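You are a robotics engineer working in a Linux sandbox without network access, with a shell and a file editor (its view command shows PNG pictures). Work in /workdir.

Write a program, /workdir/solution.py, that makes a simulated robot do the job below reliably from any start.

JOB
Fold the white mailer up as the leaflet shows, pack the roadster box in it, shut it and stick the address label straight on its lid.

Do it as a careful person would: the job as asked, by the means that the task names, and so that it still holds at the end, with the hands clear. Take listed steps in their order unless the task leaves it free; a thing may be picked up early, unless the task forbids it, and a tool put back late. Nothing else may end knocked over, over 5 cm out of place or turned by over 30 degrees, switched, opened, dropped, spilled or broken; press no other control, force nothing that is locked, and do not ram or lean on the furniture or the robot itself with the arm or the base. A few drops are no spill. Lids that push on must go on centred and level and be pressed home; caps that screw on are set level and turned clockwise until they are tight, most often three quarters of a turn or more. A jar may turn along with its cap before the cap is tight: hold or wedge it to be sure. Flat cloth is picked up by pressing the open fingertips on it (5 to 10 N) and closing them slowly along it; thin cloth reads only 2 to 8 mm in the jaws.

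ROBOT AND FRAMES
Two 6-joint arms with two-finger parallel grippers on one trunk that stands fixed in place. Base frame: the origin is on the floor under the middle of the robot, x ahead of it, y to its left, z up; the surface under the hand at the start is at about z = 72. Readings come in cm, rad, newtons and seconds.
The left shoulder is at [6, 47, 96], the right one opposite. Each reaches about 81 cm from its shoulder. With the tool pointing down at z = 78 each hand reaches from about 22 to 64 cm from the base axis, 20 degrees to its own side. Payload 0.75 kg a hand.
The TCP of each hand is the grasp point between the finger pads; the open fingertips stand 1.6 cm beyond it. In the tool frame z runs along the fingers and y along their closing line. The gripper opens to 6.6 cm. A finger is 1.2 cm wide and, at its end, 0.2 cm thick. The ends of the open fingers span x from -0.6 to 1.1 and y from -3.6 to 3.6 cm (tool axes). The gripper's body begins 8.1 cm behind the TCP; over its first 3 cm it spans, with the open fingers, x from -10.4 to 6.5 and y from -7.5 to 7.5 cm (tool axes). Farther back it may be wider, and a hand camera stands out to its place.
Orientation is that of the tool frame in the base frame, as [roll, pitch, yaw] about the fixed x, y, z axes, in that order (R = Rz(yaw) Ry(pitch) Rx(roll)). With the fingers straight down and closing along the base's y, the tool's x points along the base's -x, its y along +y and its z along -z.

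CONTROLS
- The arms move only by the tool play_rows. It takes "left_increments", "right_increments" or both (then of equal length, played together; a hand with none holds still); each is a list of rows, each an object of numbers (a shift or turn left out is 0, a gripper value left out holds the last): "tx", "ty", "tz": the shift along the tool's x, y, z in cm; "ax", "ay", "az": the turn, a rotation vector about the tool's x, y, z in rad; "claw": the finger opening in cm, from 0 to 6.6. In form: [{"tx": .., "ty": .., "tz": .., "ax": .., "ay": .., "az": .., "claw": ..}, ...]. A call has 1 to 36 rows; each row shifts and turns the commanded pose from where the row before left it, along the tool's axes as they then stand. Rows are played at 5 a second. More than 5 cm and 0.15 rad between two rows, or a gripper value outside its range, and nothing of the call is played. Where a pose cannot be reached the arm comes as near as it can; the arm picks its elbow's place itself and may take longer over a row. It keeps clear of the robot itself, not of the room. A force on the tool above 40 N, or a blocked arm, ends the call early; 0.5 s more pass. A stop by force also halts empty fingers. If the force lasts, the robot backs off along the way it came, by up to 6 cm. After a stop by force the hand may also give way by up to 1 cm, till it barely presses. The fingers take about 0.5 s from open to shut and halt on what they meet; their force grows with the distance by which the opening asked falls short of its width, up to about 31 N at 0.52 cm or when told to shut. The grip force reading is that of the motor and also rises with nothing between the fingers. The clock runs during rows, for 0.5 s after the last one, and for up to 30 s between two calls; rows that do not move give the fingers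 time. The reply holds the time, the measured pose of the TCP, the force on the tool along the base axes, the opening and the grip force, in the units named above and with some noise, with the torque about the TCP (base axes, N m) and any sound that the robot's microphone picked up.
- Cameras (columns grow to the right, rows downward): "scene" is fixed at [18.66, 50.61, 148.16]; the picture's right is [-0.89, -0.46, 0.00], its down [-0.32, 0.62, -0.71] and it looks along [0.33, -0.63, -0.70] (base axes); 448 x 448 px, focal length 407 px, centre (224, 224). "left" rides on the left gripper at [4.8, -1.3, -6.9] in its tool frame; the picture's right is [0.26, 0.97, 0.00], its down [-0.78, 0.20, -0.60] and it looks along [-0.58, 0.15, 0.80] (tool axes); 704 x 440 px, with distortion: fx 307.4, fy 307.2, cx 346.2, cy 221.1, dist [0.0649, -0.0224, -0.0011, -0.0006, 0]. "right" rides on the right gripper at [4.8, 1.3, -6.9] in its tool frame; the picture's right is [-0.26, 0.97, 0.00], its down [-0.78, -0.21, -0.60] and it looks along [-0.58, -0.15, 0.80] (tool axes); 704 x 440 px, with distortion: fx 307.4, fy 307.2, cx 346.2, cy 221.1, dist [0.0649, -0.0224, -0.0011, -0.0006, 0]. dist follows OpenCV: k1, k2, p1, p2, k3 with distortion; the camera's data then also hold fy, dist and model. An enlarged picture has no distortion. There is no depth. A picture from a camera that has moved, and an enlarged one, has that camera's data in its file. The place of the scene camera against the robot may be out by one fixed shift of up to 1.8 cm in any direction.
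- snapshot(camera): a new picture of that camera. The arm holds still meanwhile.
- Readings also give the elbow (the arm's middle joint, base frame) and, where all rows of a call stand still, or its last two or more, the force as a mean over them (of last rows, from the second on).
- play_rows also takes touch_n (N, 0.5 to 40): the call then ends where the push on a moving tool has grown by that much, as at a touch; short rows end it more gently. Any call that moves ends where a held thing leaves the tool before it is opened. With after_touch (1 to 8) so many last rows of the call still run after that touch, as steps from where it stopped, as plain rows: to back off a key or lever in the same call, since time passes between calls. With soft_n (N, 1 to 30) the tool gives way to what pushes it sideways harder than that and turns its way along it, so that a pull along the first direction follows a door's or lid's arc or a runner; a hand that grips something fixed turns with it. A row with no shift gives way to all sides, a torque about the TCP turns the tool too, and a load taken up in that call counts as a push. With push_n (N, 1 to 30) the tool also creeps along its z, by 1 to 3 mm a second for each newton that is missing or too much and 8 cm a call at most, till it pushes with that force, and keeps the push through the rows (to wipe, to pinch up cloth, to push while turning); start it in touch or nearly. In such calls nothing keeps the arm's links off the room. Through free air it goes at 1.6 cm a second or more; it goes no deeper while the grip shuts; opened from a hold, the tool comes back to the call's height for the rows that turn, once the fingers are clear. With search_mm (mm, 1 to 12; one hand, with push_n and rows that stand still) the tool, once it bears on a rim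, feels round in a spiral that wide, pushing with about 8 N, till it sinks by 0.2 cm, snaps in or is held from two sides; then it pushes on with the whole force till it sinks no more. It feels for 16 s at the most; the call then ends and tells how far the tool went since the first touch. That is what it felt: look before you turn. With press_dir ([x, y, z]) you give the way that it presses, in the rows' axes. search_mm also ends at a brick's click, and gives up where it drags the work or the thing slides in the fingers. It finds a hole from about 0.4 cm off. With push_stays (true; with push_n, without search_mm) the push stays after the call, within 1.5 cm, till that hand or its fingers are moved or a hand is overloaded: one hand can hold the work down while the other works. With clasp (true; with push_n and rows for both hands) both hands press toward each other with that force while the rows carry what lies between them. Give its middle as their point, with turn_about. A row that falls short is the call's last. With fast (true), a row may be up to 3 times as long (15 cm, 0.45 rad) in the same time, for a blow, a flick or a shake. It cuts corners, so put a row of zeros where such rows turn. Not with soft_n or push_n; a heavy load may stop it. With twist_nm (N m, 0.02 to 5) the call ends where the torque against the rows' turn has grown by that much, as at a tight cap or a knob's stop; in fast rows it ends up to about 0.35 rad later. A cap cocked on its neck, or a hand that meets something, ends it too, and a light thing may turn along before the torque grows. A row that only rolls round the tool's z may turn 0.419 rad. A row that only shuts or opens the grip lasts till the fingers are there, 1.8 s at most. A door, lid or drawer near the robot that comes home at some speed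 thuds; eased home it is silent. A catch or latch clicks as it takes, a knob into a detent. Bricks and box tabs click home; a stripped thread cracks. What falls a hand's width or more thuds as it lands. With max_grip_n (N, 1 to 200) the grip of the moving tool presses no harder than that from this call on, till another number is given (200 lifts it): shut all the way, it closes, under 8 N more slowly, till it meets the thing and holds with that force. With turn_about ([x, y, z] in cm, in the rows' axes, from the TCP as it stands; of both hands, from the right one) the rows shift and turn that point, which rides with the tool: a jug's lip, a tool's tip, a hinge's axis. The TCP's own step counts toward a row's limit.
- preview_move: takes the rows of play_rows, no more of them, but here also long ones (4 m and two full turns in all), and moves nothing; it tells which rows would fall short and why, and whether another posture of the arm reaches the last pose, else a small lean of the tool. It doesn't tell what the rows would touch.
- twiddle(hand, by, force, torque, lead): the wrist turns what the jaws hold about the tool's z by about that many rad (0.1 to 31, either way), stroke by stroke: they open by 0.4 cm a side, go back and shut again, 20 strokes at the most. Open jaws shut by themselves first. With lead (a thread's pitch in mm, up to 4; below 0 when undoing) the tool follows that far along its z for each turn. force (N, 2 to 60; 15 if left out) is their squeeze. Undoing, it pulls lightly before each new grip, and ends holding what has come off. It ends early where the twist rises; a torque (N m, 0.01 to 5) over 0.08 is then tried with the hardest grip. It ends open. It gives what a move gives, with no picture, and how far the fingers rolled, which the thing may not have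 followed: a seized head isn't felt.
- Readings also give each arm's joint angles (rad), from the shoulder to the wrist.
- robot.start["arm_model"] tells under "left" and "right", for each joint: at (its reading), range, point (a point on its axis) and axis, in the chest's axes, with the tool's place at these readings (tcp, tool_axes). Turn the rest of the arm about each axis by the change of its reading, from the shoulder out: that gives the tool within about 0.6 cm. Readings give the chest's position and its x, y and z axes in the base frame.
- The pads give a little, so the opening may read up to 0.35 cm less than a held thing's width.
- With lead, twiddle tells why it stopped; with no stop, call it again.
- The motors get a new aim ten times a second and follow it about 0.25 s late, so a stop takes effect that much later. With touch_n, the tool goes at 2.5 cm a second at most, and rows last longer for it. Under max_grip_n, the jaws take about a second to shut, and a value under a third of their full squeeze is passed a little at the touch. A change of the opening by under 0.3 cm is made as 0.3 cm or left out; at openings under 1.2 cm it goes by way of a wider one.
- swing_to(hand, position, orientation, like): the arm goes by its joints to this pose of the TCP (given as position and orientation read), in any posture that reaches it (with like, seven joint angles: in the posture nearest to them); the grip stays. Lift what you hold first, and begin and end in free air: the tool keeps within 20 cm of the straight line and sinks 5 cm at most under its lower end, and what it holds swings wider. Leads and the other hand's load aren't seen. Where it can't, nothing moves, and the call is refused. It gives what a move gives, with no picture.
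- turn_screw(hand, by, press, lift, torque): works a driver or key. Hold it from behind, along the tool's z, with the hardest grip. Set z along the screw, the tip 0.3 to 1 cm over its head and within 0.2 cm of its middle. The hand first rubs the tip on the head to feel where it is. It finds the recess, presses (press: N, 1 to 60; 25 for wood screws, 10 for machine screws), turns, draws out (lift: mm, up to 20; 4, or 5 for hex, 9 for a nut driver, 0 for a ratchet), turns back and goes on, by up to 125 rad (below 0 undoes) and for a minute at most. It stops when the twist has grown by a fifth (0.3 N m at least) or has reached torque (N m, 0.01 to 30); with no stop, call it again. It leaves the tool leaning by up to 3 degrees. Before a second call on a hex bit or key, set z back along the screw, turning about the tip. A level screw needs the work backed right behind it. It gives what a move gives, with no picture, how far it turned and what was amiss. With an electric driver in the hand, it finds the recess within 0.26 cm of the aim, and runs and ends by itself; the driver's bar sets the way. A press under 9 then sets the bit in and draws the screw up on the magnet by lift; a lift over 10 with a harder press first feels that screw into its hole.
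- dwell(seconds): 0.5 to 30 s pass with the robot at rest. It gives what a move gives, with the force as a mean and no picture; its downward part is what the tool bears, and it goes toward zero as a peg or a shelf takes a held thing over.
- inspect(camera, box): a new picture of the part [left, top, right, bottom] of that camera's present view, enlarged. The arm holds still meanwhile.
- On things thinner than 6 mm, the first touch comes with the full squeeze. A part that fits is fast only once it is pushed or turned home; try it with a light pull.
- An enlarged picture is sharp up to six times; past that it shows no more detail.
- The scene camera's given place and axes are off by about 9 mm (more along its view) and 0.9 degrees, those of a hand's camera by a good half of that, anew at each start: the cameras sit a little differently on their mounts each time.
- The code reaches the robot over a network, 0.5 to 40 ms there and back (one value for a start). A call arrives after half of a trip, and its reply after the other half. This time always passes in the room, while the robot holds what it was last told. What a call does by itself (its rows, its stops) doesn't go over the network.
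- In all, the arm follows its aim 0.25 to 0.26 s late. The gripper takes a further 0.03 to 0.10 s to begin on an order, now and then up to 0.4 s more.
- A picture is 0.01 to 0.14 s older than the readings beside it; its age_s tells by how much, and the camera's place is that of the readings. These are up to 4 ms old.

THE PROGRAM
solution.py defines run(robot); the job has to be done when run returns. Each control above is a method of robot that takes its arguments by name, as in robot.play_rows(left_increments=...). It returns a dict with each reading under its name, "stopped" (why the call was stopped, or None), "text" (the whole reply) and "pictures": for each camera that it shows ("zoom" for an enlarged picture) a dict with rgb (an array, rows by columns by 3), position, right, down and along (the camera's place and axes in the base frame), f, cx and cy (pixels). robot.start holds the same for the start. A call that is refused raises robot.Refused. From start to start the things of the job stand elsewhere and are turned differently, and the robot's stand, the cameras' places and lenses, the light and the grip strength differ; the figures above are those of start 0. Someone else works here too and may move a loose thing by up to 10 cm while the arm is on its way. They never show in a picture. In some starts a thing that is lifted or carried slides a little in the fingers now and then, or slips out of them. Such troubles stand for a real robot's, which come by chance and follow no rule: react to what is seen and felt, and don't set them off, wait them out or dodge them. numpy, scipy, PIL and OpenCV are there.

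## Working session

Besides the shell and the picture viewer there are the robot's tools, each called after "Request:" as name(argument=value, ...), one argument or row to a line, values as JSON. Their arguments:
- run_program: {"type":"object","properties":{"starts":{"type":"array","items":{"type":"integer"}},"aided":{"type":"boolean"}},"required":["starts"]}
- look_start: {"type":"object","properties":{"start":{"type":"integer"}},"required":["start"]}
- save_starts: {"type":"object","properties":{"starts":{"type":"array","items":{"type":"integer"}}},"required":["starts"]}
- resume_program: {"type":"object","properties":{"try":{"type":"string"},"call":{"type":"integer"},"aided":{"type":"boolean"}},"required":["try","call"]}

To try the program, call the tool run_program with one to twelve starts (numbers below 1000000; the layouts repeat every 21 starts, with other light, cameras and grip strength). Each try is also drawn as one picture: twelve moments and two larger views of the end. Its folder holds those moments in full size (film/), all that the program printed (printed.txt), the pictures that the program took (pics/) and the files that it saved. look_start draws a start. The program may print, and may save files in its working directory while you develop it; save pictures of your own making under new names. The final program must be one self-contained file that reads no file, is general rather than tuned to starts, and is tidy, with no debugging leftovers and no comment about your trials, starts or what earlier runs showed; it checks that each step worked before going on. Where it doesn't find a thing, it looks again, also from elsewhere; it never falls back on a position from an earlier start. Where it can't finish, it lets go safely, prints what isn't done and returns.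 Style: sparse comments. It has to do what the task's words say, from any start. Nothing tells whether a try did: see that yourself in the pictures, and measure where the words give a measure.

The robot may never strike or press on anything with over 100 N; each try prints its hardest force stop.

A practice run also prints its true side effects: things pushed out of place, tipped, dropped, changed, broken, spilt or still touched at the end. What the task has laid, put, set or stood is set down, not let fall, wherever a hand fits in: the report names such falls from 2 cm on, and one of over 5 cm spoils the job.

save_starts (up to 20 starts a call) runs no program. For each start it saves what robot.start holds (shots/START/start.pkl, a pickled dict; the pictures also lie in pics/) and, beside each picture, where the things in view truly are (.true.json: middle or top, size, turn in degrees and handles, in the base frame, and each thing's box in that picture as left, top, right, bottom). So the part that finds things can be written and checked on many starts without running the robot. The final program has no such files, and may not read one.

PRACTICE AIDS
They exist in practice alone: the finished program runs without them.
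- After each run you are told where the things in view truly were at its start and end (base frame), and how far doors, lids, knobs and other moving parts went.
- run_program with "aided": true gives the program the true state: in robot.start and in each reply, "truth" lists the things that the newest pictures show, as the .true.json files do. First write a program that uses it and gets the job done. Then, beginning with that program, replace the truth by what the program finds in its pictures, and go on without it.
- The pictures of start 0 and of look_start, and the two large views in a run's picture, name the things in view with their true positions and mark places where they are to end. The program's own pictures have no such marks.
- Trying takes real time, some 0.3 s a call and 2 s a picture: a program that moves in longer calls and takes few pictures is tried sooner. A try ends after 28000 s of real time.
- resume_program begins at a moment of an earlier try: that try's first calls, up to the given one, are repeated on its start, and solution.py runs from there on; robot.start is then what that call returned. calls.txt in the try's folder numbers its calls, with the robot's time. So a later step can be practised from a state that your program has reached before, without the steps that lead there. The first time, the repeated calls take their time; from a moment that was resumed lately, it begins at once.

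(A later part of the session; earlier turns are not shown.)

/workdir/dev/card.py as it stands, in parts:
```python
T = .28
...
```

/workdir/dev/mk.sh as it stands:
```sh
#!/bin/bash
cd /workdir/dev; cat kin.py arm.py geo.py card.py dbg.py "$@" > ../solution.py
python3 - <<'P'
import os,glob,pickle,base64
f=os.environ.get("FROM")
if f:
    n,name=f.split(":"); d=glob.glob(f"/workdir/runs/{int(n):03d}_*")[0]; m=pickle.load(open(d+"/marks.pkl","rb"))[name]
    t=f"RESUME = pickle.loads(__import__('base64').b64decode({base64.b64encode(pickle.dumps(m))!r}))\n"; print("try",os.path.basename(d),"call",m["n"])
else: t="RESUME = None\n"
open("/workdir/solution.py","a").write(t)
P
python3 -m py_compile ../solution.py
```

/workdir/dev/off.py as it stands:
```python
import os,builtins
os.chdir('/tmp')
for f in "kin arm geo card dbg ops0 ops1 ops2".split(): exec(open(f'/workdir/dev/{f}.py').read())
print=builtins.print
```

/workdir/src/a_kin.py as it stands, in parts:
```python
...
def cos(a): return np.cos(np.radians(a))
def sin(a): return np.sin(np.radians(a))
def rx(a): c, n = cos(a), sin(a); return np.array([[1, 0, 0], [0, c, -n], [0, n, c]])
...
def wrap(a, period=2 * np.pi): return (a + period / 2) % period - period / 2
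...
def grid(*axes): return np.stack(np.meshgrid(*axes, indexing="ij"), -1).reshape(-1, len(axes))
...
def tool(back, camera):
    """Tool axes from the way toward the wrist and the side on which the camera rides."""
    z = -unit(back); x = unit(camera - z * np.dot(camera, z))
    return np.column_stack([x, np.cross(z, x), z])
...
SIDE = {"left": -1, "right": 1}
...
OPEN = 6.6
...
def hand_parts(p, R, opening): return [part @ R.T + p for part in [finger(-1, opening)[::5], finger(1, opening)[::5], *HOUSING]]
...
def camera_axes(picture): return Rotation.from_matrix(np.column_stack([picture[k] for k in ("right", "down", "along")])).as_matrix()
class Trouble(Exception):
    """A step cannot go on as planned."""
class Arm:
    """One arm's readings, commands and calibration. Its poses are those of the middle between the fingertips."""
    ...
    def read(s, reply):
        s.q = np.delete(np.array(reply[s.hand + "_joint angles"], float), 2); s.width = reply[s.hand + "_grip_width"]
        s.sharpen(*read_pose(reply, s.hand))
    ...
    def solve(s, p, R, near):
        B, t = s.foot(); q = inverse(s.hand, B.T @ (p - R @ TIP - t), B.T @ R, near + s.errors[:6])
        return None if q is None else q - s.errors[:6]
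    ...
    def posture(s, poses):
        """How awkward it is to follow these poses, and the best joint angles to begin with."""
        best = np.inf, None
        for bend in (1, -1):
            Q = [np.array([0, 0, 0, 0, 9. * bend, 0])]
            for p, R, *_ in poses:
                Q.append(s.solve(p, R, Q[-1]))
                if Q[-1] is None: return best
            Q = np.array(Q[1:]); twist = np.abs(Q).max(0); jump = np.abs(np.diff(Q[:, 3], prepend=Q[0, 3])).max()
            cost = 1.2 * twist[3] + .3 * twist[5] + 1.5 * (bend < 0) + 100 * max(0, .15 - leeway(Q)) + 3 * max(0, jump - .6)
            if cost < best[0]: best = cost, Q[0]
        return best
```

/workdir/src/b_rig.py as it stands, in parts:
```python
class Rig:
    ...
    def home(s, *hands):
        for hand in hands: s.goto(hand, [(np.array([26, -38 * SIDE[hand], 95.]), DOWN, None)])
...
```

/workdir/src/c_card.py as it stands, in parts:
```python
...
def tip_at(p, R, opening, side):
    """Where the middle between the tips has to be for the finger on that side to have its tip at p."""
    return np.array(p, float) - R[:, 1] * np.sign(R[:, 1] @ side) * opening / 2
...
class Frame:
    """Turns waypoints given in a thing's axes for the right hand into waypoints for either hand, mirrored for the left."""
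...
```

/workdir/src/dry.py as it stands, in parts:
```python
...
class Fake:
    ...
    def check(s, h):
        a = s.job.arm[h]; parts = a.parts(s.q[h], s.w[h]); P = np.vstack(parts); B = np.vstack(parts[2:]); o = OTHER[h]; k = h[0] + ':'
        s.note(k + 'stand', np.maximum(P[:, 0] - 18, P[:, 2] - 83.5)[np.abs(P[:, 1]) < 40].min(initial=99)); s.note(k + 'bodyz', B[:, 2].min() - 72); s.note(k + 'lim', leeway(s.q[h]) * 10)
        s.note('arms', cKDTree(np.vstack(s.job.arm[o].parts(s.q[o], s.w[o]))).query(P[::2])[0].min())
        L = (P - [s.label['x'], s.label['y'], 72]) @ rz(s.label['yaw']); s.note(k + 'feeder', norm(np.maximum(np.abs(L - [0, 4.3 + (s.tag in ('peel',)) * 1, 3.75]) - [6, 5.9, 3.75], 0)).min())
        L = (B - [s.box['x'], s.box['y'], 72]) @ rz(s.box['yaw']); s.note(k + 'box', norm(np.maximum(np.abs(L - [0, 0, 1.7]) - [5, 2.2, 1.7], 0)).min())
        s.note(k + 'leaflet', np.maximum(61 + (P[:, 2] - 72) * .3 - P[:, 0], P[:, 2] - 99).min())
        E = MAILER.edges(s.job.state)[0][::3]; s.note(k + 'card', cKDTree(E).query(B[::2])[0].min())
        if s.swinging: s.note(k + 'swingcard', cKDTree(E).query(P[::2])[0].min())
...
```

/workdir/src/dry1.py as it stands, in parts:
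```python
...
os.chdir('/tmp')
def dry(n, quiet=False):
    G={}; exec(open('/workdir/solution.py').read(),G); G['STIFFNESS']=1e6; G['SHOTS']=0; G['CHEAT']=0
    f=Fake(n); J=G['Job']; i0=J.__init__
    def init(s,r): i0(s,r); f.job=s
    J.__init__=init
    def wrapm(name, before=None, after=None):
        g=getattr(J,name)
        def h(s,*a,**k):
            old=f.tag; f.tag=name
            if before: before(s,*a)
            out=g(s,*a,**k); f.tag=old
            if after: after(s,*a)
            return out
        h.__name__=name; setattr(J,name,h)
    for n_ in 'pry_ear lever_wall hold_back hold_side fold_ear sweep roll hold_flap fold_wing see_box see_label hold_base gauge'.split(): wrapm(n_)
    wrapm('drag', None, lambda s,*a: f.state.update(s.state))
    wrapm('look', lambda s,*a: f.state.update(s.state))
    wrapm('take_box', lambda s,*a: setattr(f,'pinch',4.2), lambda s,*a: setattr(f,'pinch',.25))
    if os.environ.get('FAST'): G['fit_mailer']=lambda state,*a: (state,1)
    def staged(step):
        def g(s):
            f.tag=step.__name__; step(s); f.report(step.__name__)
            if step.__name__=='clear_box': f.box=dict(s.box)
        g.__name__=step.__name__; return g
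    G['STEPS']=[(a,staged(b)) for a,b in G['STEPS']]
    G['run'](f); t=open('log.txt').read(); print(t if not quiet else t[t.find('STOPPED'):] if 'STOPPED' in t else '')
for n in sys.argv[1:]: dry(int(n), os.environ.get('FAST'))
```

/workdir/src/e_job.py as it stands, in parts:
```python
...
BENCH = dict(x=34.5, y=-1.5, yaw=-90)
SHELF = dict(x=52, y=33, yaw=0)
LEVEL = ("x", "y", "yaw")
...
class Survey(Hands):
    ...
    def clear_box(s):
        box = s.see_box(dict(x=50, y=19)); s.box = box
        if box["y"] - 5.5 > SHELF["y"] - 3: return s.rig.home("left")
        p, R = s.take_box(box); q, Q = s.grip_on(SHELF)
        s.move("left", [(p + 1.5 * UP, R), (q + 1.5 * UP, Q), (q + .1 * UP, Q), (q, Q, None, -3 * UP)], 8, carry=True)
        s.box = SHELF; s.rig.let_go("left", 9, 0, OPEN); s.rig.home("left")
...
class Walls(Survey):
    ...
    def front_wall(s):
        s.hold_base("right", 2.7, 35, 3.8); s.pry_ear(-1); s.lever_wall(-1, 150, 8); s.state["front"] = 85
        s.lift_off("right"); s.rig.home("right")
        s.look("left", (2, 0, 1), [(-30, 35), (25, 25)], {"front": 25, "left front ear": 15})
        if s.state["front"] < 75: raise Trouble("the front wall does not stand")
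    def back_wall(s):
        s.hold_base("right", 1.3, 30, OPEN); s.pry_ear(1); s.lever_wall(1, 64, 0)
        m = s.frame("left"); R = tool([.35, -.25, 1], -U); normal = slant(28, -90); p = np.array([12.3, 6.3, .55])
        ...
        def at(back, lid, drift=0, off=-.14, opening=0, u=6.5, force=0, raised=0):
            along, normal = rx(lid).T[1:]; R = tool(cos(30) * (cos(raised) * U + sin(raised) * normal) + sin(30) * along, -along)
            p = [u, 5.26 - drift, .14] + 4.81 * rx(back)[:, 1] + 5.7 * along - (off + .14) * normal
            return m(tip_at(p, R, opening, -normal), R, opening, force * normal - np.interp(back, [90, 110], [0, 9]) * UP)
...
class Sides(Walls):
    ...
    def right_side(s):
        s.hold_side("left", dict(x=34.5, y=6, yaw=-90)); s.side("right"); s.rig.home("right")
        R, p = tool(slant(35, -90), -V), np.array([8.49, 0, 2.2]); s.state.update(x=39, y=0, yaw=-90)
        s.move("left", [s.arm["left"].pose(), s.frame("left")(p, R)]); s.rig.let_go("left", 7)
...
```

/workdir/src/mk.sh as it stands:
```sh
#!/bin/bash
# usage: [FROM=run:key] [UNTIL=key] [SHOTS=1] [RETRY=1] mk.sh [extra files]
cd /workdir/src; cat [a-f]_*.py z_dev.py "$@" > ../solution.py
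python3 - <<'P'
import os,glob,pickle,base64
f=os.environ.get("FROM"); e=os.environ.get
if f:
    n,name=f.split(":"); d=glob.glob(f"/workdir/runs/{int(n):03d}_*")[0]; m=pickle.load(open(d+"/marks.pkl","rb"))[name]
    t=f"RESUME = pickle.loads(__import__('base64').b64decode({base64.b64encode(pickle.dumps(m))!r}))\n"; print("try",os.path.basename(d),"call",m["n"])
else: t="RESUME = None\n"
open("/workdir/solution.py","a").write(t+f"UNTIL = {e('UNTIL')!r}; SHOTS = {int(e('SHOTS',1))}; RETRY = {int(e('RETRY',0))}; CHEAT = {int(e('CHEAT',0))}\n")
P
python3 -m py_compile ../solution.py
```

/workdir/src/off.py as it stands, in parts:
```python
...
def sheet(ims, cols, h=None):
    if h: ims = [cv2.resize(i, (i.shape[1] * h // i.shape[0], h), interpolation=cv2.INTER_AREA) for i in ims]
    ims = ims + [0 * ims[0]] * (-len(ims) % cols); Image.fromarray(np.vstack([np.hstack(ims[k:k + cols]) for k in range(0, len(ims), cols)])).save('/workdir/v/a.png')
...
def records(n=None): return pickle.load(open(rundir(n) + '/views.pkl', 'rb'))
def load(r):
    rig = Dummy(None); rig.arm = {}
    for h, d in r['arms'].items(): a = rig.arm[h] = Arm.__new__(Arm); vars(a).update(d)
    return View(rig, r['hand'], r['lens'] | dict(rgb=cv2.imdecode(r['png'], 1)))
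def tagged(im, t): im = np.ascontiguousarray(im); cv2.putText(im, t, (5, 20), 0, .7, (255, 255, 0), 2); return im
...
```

```bash
cd /workdir/src; sed -i "s/G\['SHOTS'\]=0;/G['SHOTS']=0; G['Arm'].lag=lambda s,q,run: np.zeros(6);/" dry1.py; time FAST=1 python3 dry1.py 8
```

```text
survey: calls 16 pics 6 t 28 {}
clear_box: calls 27 pics 8 t 43 {'l:leaflet': (0.9, 'take_box')}
lay_out: calls 86 pics 22 t 138 {}
front_wall: calls 119 pics 24 t 195 {'l:stand': (0.9, 'lever_wall')}
STOPPED   File "<string>", line 1004, in <lambda>
  File "/workdir/src/dry1.py", line 24, in g
    f.tag=step.__name__; step(s); f.report(step.__name__)
                         ~~~~^^^
  File "<string>", line 745, in back_wall
  File "<string>", line 611, in move
  File "<string>", line 183, in move
  File "<string>", line 174, in lead
Trouble: the left hand cannot reach [34.  5. 82.]

     l tip [ 6.5  10.19  9.42] err [ 0. -0. -0.] w 0.25
     r tip [36.48 -8.56 23.  ] err [ 0. -0.  0.] w 6.6

real	0m15.180s
user	0m15.155s
sys	0m0.578s
```

```bash
cd /workdir/src; cat > t_post.py <<'E'
exec(open('/workdir/src/off.py').read())
st=pickle.load(open('/workdir/shots/8/start.pkl','rb')); arm=Arm('left',st)
def path(pose, tilt=30, k=1):
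    m=Frame(pose,'left')
    def at(back, lid, drift=0, off=-.14, opening=0, u=6.5, force=0, raised=0):
        along, normal = rx(lid).T[1:]; R = tool(cos(tilt) * (cos(raised) * U + sin(raised) * normal) + sin(tilt) * along, -k*along)
        p = [u, 5.26 - drift, .14] + 4.81 * rx(back)[:, 1] + 5.7 * along - (off + .14) * normal
        return m(tip_at(p, R, opening, -normal), R, opening)
    under = [at(15, 15, 0, 1.6, OPEN, 13.5, 0, 33), at(15, 15, 0, 1.6, OPEN, 10, 0, 33), at(20, 20, 0, .5, OPEN, 7.5, 0, 28), at(35, 35, 0, 0, OPEN, 6.5, 1, 14), at(50, 50, 0, 0, OPEN, 6.5, 2), at(60, 60, 0, 0, 2.5, 6.5, 2)]
    over = [at(75, 75, .4), at(90, 90, 1.1), at(105, 105, 2), at(115, 115, 2.8), at(125, 123, 3.3), at(135, 128, 3.4), at(141, 125, 3.4)]
    return under+over
for pose in (dict(x=34.5,y=-1.5,yaw=-90),dict(x=36,y=-1.5,yaw=-89),dict(x=34.5,y=-4,yaw=-90),dict(x=34.5,y=2,yaw=-90),dict(x=34.5,y=-1.5,yaw=-100),dict(x=34.5,y=-1.5,yaw=-80)):
    P=path(pose); c,q=arm.posture(P); Q=[]
    for p,R,*_ in P: q=arm.solve(p,R,q); Q.append(q)
    print(pose,round(c,1)); print(np.array(Q)[[0,2,4,6,8,10,11,12],3:].T)
E
python3 t_post.py
```

```text
{'x': 34.5, 'y': -1.5, 'yaw': -90} 93.8
[[ 0.98  1.06  1.33  1.45  2.12  2.69  2.82  2.78]
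 [ 1.33  1.27  1.24  0.95  0.72  0.85  0.93  0.91]
 [-0.42 -0.45 -1.41 -1.93 -2.94 -3.64 -3.79 -3.72]]
{'x': 36, 'y': -1.5, 'yaw': -89} 92.6
[[ 0.98  1.05  1.32  1.44  2.1   2.68  2.81  2.77]
 [ 1.35  1.29  1.24  0.95  0.71  0.83  0.91  0.89]
 [-0.38 -0.41 -1.38 -1.9  -2.91 -3.62 -3.78 -3.71]]
{'x': 34.5, 'y': -4, 'yaw': -90} 93.3
[[ 0.99  1.05  1.34  1.45  2.14  2.73  2.86  2.82]
 [ 1.33  1.27  1.21  0.92  0.67  0.79  0.87  0.85]
 [-0.35 -0.37 -1.36 -1.88 -2.91 -3.63 -3.79 -3.72]]
{'x': 34.5, 'y': 2, 'yaw': -90} 95.1
[[ 0.97  1.06  1.31  1.43  2.08  2.63  2.75  2.71]
 [ 1.34  1.28  1.27  0.99  0.78  0.92  1.01  0.98]
 [-0.49 -0.54 -1.47 -1.99 -2.97 -3.65 -3.81 -3.74]]Traceback (most recent call last):
  File "/workdir/src/t_post.py", line 14, in <module>
    for p,R,*_ in P: q=arm.solve(p,R,q); Q.append(q)
                       ~~~~~~~~~^^^^^^^
  File "/workdir/src/a_kin.py", line 122, in solve
    B, t = s.foot(); q = inverse(s.hand, B.T @ (p - R @ TIP - t), B.T @ R, near + s.errors[:6])
                                                                           ~~~~~^~~~~~~~~~~~~~
TypeError: unsupported operand type(s) for +: 'NoneType' and 'float'
```

```bash
cd /workdir/src; python3 - <<'E'
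t=open('a_kin.py').read()
t=t.replace('''        best = np.inf, None
        for bend in (1, -1):
            Q = [np.array([0, 0, 0, 0, 9. * bend, 0])]
            for p, R, *_ in poses:
                Q.append(s.solve(p, R, Q[-1]))
                if Q[-1] is None: return best
''','''        best = np.inf, None; first = s.solve(*poses[0][:2], np.zeros(6))
        if first is None: return best
        for q in (first, wrap(first * [1, 1, 1, 1, -1, 1] + [0, 0, 0, np.pi, 0, np.pi])):
            Q = [q]; bend = q[4]
            for p, R, *_ in poses:
                Q.append(s.solve(p, R, Q[-1]))
                if Q[-1] is None: return best
''')
open('a_kin.py','w').write(t)
E
python3 t_post.py 2>&1 | head -16; ./mk.sh; time FAST=1 python3 dry1.py 8
```

```text
{'x': 34.5, 'y': -1.5, 'yaw': -90} 18.2
[[-2.16 -2.08 -1.81 -1.69 -1.02 -0.45 -0.32 -0.36]
 [-1.33 -1.27 -1.24 -0.95 -0.72 -0.85 -0.93 -0.91]
 [ 2.73  2.69  1.73  1.22  0.2  -0.49 -0.65 -0.58]]
{'x': 36, 'y': -1.5, 'yaw': -89} 22.7
[[-2.16 -2.1  -1.82 -1.71 -1.04 -0.46 -0.33 -0.37]
 [-1.35 -1.29 -1.24 -0.95 -0.71 -0.83 -0.91 -0.89]
 [ 2.76  2.73  1.76  1.24  0.23 -0.48 -0.64 -0.57]]
{'x': 34.5, 'y': -4, 'yaw': -90} 24.7
[[-2.15 -2.09 -1.81 -1.69 -1.   -0.41 -0.28 -0.32]
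 [-1.33 -1.27 -1.21 -0.92 -0.67 -0.79 -0.87 -0.85]
 [ 2.79  2.77  1.78  1.27  0.24 -0.49 -0.65 -0.57]]
{'x': 34.5, 'y': 2, 'yaw': -90} 11.6
[[-2.17 -2.08 -1.84 -1.71 -1.06 -0.52 -0.39 -0.43]
 [-1.34 -1.28 -1.27 -0.99 -0.78 -0.92 -1.01 -0.98]
 [ 2.65  2.6   1.67  1.15  0.17 -0.51 -0.67 -0.6 ]]
survey: calls 16 pics 6 t 28 {}
clear_box: calls 27 pics 8 t 43 {'l:leaflet': (0.9, 'take_box')}
lay_out: calls 86 pics 22 t 137 {}
front_wall: calls 119 pics 24 t 193 {}
back_wall: calls 177 pics 26 t 308 {'arms': (0.4, 'hold_base'), 'l:lim': (0.1, 'back_wall'), 'l:leaflet': (-1.8, 'back_wall')}
left_side: calls 255 pics 32 t 438 {'r:bodyz': (0.5, 'sweep'), 'r:card': (0.8, 'sweep'), 'l:bodyz': (0.9, 'sweep'), 'l:card': (0.9, 'sweep'), 'l:swingcard': (2.1, 'roll')}
right_side: calls 335 pics 38 t 569 {'arms': (1.2, 'roll'), 'r:bodyz': (0.9, 'sweep'), 'r:card': (0.2, 'sweep')}
pack: calls 354 pics 42 t 598 {'l:leaflet': (1.4, 'take_box'), 'l:card': (0.9, 'pack')}
left_wing: calls 386 pics 44 t 641 {}
right_wing: calls 417 pics 46 t 688 {}
STOPPED Traceback (most recent call last):
  File "<string>", line 1005, in run
  File "<string>", line 1005, in <lambda>
  File "/workdir/src/dry1.py", line 24, in g
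    f.tag=step.__name__; step(s); f.report(step.__name__)
                         ~~~~^^^
  File "<string>", line 865, in shut
  File "<string>", line 248, in goto
Trouble: the left hand cannot reach [45.  1. 91.]

     l tip [ 38. -13.  23.] err [ 0. -0.  0.] w 6.6
     r tip [4.5  5.65 2.8 ] err [-0. -0. -0.] w 0.25

real	0m30.546s
user	0m30.067s
sys	0m0.952s
```

```bash
cd /workdir/src; python3 - <<'E'
exec(open('/workdir/src/off.py').read())
R=records(); print(R[-1]['T'].get('mailer leaflet'))
LAY = pickle.load(open('/workdir/dev/lay.pkl', 'rb')); print(LAY[11]['mailer leaflet'])
ims=[]
for n in range(20):
    p=pickle.load(open(f'/workdir/shots/{n}/start.pkl','rb'))['pictures']['scene']; im=p['rgb']
    xs,ys=np.arange(85,40,-.25),np.arange(50,-50,-.25); d=(grid(xs,ys,[72])-p['position'])@camera_axes(p); uv=(d[:,:2]/d[:,2:]*p['f']+224).reshape(len(xs),len(ys),2).astype(np.float32)
    o=cv2.remap(im,uv[...,0],uv[...,1],cv2.INTER_LINEAR)
    for x in (60,65,70): o[int((85-x)*4)]=[255,0,0] if x==60 else [0,0,255]
    for y in (-20,0,20,40): o[:,int((50-y)*4)]=[255,0,0] if y==0 else [0,0,255]
    ims.append(tagged(o,str(n)))
sheet(ims,4,160)
E
```

```text
{'name': 'mailer leaflet', 'centre': [79.8, -14.0, 85.3], 'size': [42.0, 19.3, 26.5], 'yaw': -88.0, 'tilt': 0, 'foot_top_z': [72.0, 98.5]}
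{'name': 'mailer leaflet', 'centre': [75.1, -20.4, 85.3], 'size': [42.0, 19.3, 26.5], 'yaw': -84.0, 'tilt': 0, 'foot_top_z': [72.0, 98.5]}
```

View /workdir/v/a.png

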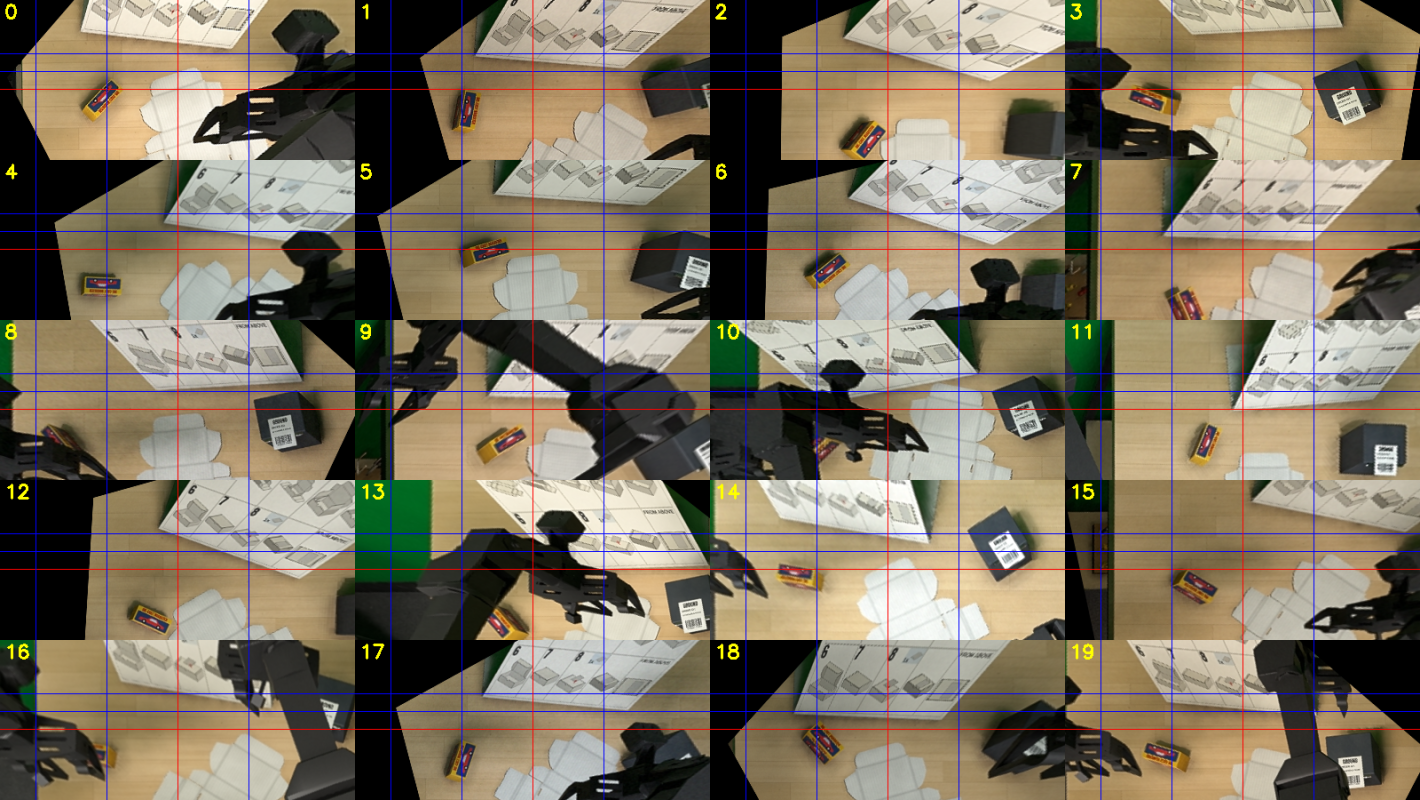

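```bash
cd /workdir/src; python3 - <<'E'
exec(open('/workdir/src/off.py').read())
ims=[]
for n in (3,7,9,11,13,15):
    p=pickle.load(open(f'/workdir/shots/{n}/start.pkl','rb'))['pictures']['scene']; im=p['rgb']
    xs,ys=np.arange(75,10,-.25),np.arange(60,0,-.25); d=(grid(xs,ys,[72])-p['position'])@camera_axes(p); uv=(d[:,:2]/d[:,2:]*p['f']+224).reshape(len(xs),len(ys),2).astype(np.float32)
    o=cv2.remap(im,uv[...,0],uv[...,1],cv2.INTER_LINEAR)
    for x in (20,40,60): o[int((75-x)*4)]=[255,0,0]
    for y in (30,40): o[:,int((60-y)*4)]=[255,0,0]
    ims.append(tagged(o,str(n)))
sheet(ims,6)
E
```

```text
(no output)
```

View /workdir/v/a.png

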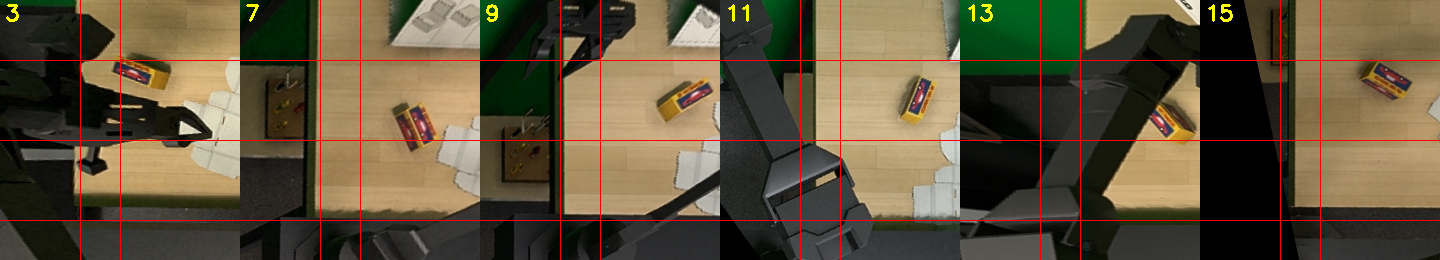

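```bash
cd /workdir/src; python3 - <<'E'
exec(open('/workdir/src/off.py').read())
ims=[]
for n in (0,1,2,4,5,6,8,10,12,14,16,17,18,19):
    p=pickle.load(open(f'/workdir/shots/{n}/start.pkl','rb'))['pictures']['scene']; im=p['rgb']
    xs,ys=np.arange(70,10,-.33),np.arange(55,5,-.33); d=(grid(xs,ys,[72])-p['position'])@camera_axes(p); uv=(d[:,:2]/d[:,2:]*p['f']+224).reshape(len(xs),len(ys),2).astype(np.float32)
    o=cv2.remap(im,uv[...,0],uv[...,1],cv2.INTER_LINEAR)
    for x in (25,60): o[int((70-x)*3)]=[255,0,0]
    for y in (30,): o[:,int((55-y)*3)]=[255,0,0]
    ims.append(tagged(o,str(n)))
sheet(ims,7)
E
```

```text
(no output)
```

View /workdir/v/a.png

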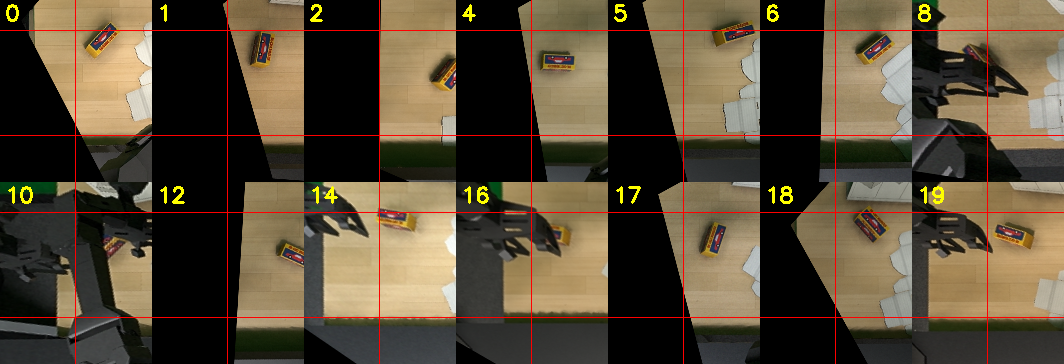

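```bash
cd /workdir/src; python3 - <<'E'
t=open('t_post.py').read()
t=t[:t.index('for pose in')].replace("        along, normal","        tilt=np.interp(back,[15,60],t0)\n        along, normal").replace("tilt=30, k=1","t0, k=1")
t+='''for t0 in ((30,30),(15,30),(0,30),(5,20),(-10,20)):
  for k in (1,-1):
    P=path(dict(x=34.5,y=-1.5,yaw=-90),t0,k); c,q=arm.posture(P); Q=[]
    if q is None: continue
    for p,R,*_ in P: q=arm.solve(p,R,q); Q.append(q)
    Q=np.array(Q); pts=[np.vstack(hand_parts(p,R,w)[2:]) for p,R,w,_ in P]
    print(t0,k,round(c,1),Q[:,3:].min(0),Q[:,3:].max(0),'lowz',round(min(x[:,2].min() for x in pts)-72,1),'leaf',round(min((62.5+.6*(x[:,2]-72)-x[:,0]).min() for x in pts),1),'xlow',round(max(x[x[:,2]<76.5,0].max(initial=0) for x in pts),1))
'''
open('t_post.py','w').write(t)
E
python3 t_post.py
```

```text
(30, 30) 1 18.2 [-2.16 -1.33 -0.65] [-0.32 -0.72  2.82] lowz 2.5 leaf 2.8 xlow 57.1
(30, 30) -1 14.9 [ 0.99  0.73 -0.65] [2.81 1.32 2.79] lowz 2.5 leaf 7.1 xlow 57.1
(15, 30) 1 4.6 [-1.92 -1.22 -0.65] [-0.32 -0.72  2.53] lowz 2.3 leaf 5.8 xlow 54.7
(15, 30) -1 4.1 [ 1.23  0.73 -0.65] [2.81 1.22 2.51] lowz 2.3 leaf 9.1 xlow 54.7
(0, 30) 1 4.3 [-1.8  -1.22 -0.65] [-0.32 -0.72  2.12] lowz 1.5 leaf 9.2 xlow 52.4
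(0, 30) -1 4.0 [ 1.35  0.73 -0.65] [2.81 1.22 2.1 ] lowz 1.5 leaf 11.4 xlow 52.4
(5, 20) 1 4.2 [-1.66 -1.22 -0.6 ] [-0.52 -0.8   2.28] lowz 1.8 leaf 8.0 xlow 53.0
(5, 20) -1 3.8 [ 1.5   0.8  -0.61] [2.61 1.22 2.25] lowz 0.8 leaf 10.6 xlow 53.0
(-10, 20) 1 3.9 [-1.56 -1.23 -0.6 ] [-0.52 -0.68  1.76] lowz 0.9 leaf 11.7 xlow 51.0
(-10, 20) -1 3.7 [ 1.59  0.68 -0.61] [2.61 1.23 1.74] lowz 0.8 leaf 13.0 xlow 51.0
```

```bash
cd /workdir/src; python3 - <<'E'
t=open('e_job.py').read()
t=t.replace("SHELF = dict(x=52, y=33, yaw=0)","SHELF = dict(x=57, y=20, yaw=90)")
t=t.replace('''if box["y"] - 5.5 > SHELF["y"] - 3:''','''if box["y"] > SHELF["y"] + 11:''')
t=t.replace('''            along, normal = rx(lid).T[1:]; R = tool(cos(30) * (cos(raised) * U + sin(raised) * normal) + sin(30) * along, -along)''','''            along, normal = rx(lid).T[1:]; skew = np.interp(back, [15, 60], [12, 30]); R = tool(cos(skew) * (cos(raised) * U + sin(raised) * normal) + sin(skew) * along, -along)''')
t=t.replace('''        if s.state["front"] < 75: raise Trouble("the front wall does not stand")
''','''        if s.state["front"] < 75: raise Trouble("the front wall does not stand")
        s.rig.home("left")
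''')
open('e_job.py','w').write(t)
t=open('dry.py').read()
t=t.replace("np.maximum(61 + (P[:, 2] - 72) * .3 - P[:, 0], P[:, 2] - 99).min()","np.maximum(np.where(P[:, 1] > 0, 62.5, 60) + (P[:, 2] - 72) * .6 - P[:, 0], P[:, 2] - 99).min()")
open('dry.py','w').write(t)
t=open('dry1.py').read()
t=t.replace("def dry(n, quiet=False):","def dry(n, quiet=False, only=None, state=None):")
t=t.replace("def init(s,r): i0(s,r); f.job=s","""def init(s,r):
        i0(s,r); f.job=s
        if state: s.rig.home(*SIDE); s.state.update(state); f.state.update(state); s.box=f.box=dict(G['SHELF']); s.rig.height=21*(state.get('lid',0)<80); f.stats={}""")
t=t.replace("for a,b in G['STEPS']]","for a,b in G['STEPS'] if not only or b.__name__ in only]")
t=t.replace("print(t if not quiet else t[t.find('STOPPED'):] if 'STOPPED' in t else '')","print(t if not quiet else [l for l in t.split('\\n') if 'Trouble' in l or 'Error' in l] + re.findall(r'line (\\d+), in (\\w+)', t)[-4:] if 'STOPPED' in t else '')")
t=t.replace("for n in sys.argv[1:]: dry(int(n), os.environ.get('FAST'))","""TRAY=dict(front=90,back=88,lid=-6,**{f'{h} {k}':90 for h in SIDE for k in ('front ear','back ear','outer','top','inner')})
if __name__=='__main__':
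    for n in sys.argv[1:]: dry(int(n), os.environ.get('FAST'))""")
open('dry1.py','w').write(t)
E
./mk.sh; cat > t_scan.py <<'E'
import os; os.environ['FAST']='1'; __name__='x'; exec(open('/workdir/src/dry1.py').read())
for x,y in ((35,0),(37,0),(37,3),(39,3),(39,6),(37,6)):
    print('---',x,y); dry(18,True,('left_wing','right_wing','shut'),TRAY|dict(x=x,y=y,yaw=-90,lid=-15))
E
python3 t_scan.py | grep -v '^$'
```

```text
--- 35 0
left_wing: calls 33 pics 2 t 47 {}
right_wing: calls 64 pics 4 t 94 {}
shut: calls 96 pics 8 t 141 {'l:swingcard': (1.6, 'shut'), 'r:swingcard': (1.8, 'shut')}
--- 37 0
left_wing: calls 33 pics 2 t 47 {}
right_wing: calls 64 pics 4 t 94 {}
shut: calls 96 pics 8 t 141 {'l:swingcard': (1.6, 'shut'), 'r:swingcard': (1.8, 'shut')}
--- 37 3
left_wing: calls 33 pics 2 t 47 {}
right_wing: calls 64 pics 4 t 94 {}
shut: calls 96 pics 8 t 140 {'l:swingcard': (1.6, 'shut'), 'r:lim': (0.6, 'shut'), 'r:swingcard': (1.8, 'shut')}
--- 39 3
left_wing: calls 33 pics 2 t 47 {}
right_wing: calls 62 pics 4 t 91 {}
['Trouble: the right hand cannot reach [47. -2. 76.]', ('857', 'shut'), ('250', 'goto'), ('184', 'move'), ('175', 'lead')]
--- 39 6
left_wing: calls 33 pics 2 t 47 {}
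right_wing: calls 62 pics 4 t 91 {}
['Trouble: the right hand cannot reach [45.  2. 75.]', ('1006', 'run'), ('26', 'g'), ('857', 'shut'), ('248', 'goto')]
--- 37 6
left_wing: calls 33 pics 2 t 47 {}
right_wing: calls 62 pics 4 t 91 {}
['Trouble: the right hand cannot reach [44.  2. 75.]', ('857', 'shut'), ('250', 'goto'), ('184', 'move'), ('175', 'lead')]
```

```bash
cd /workdir/src; sed -i 's/s.state.update(x=39, y=0, yaw=-90)/s.state.update(x=37, y=0, yaw=-90)/' e_job.py; ./mk.sh; cat > t_scan.py <<'E'
import os; os.environ['FAST']='1'; __name__='x'; exec(open('/workdir/src/dry1.py').read())
for n in eval(sys.argv[1]):
    print('---',n); dry(n,True,('survey','clear_box','lay_out')); dry(n,True,('label_lid',),TRAY|dict(x=39,y=0,yaw=-90,lid=91,flap=88))
E
(OMP_NUM_THREADS=1 python3 t_scan.py 'range(0,10)' > /tmp/a.txt 2>&1 & OMP_NUM_THREADS=1 python3 t_scan.py 'range(10,20)' > /tmp/b.txt 2>&1; wait); cat /tmp/a.txt /tmp/b.txt | grep -v '^$' | grep -v '{}$' | sed 's/calls.*t [0-9]* //'
```

```text
--- 0
label_lid: {'r:stand': (0.7, 'label_lid'), 'r:feeder': (1.4, 'label_lid'), 'l:card': (0.9, 'label_lid')}
--- 1
label_lid: {'r:stand': (0.7, 'label_lid'), 'r:lim': (0.2, 'label_lid'), 'r:feeder': (1.4, 'label_lid'), 'l:card': (0.9, 'label_lid')}
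--- 2
lay_out: {'l:stand': (0.2, 'drag'), 'r:stand': (0.2, 'drag')}
label_lid: {'r:stand': (0.7, 'label_lid'), 'r:feeder': (1.2, 'label_lid'), 'l:card': (0.9, 'label_lid')}
--- 3
label_lid: {'r:stand': (0.7, 'label_lid'), 'r:lim': (0.2, 'label_lid'), 'r:feeder': (1.4, 'label_lid'), 'l:card': (0.9, 'label_lid')}
--- 4
lay_out: {'r:feeder': (0.0, 'drag')}
label_lid: {'r:stand': (0.7, 'label_lid'), 'r:feeder': (1.4, 'label_lid'), 'l:card': (0.9, 'label_lid')}
--- 5
label_lid: {'r:stand': (0.7, 'label_lid'), 'r:feeder': (1.4, 'label_lid'), 'l:card': (0.9, 'label_lid')}
--- 6
label_lid: {'r:stand': (0.7, 'label_lid'), 'r:feeder': (1.2, 'label_lid'), 'l:card': (0.9, 'label_lid')}
--- 7
label_lid: {'r:stand': (0.7, 'label_lid'), 'r:feeder': (1.2, 'label_lid'), 'l:card': (0.9, 'label_lid')}
--- 8
label_lid: {'r:stand': (0.7, 'label_lid'), 'r:feeder': (1.2, 'label_lid'), 'l:card': (0.9, 'label_lid')}
--- 9
clear_box: {'l:lim': (0.3, 'take_box')}
['Trouble: the right hand cannot reach [ 41. -30.  89.]', ('899', 'label_lid'), ('612', 'move'), ('184', 'move'), ('175', 'lead')]
--- 10
lay_out: {'l:lim': (0.5, 'drag')}
label_lid: {'r:stand': (0.7, 'label_lid'), 'r:lim': (0.2, 'label_lid'), 'r:feeder': (1.4, 'label_lid'), 'l:card': (0.9, 'label_lid')}
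--- 11
['Trouble: the left hand cannot reach [53.  8. 83.]', ('15', 'h'), ('974', 'g'), ('685', 'take_box'), ('248', 'goto')]
label_lid: {'r:stand': (0.7, 'label_lid'), 'r:feeder': (1.2, 'label_lid'), 'l:card': (0.9, 'label_lid')}
--- 12
label_lid: {'r:stand': (0.7, 'label_lid'), 'r:lim': (0.2, 'label_lid'), 'r:feeder': (1.4, 'label_lid'), 'l:card': (0.9, 'label_lid')}
--- 13
label_lid: {'r:stand': (0.7, 'label_lid'), 'r:lim': (0.2, 'label_lid'), 'r:feeder': (1.4, 'label_lid'), 'l:card': (0.9, 'label_lid')}
--- 14
label_lid: {'r:stand': (0.7, 'label_lid'), 'r:lim': (0.2, 'label_lid'), 'r:feeder': (1.4, 'label_lid'), 'l:card': (0.9, 'label_lid')}
--- 15
label_lid: {'r:stand': (0.7, 'label_lid'), 'r:lim': (0.2, 'label_lid'), 'r:feeder': (1.4, 'label_lid'), 'l:card': (0.9, 'label_lid')}
['Trouble: the left hand cannot reach [57. 15. 74.]', ('691', 'take_box'), ('612', 'move'), ('184', 'move'), ('175', 'lead')]
--- 16
lay_out: {'r:stand': (0.9, 'drag')}
label_lid: {'r:stand': (0.7, 'label_lid'), 'r:feeder': (1.2, 'label_lid'), 'l:card': (0.9, 'label_lid')}
--- 17
label_lid: {'r:stand': (0.7, 'label_lid'), 'r:lim': (0.2, 'label_lid'), 'r:feeder': (1.4, 'label_lid'), 'l:card': (0.9, 'label_lid')}
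--- 18
label_lid: {'r:stand': (0.7, 'label_lid'), 'r:feeder': (1.4, 'label_lid'), 'l:card': (0.9, 'label_lid')}
--- 19
lay_out: {'r:stand': (0.1, 'drag')}
label_lid: {'r:stand': (0.7, 'label_lid'), 'r:feeder': (1.2, 'label_lid'), 'l:card': (0.9, 'label_lid')}
```

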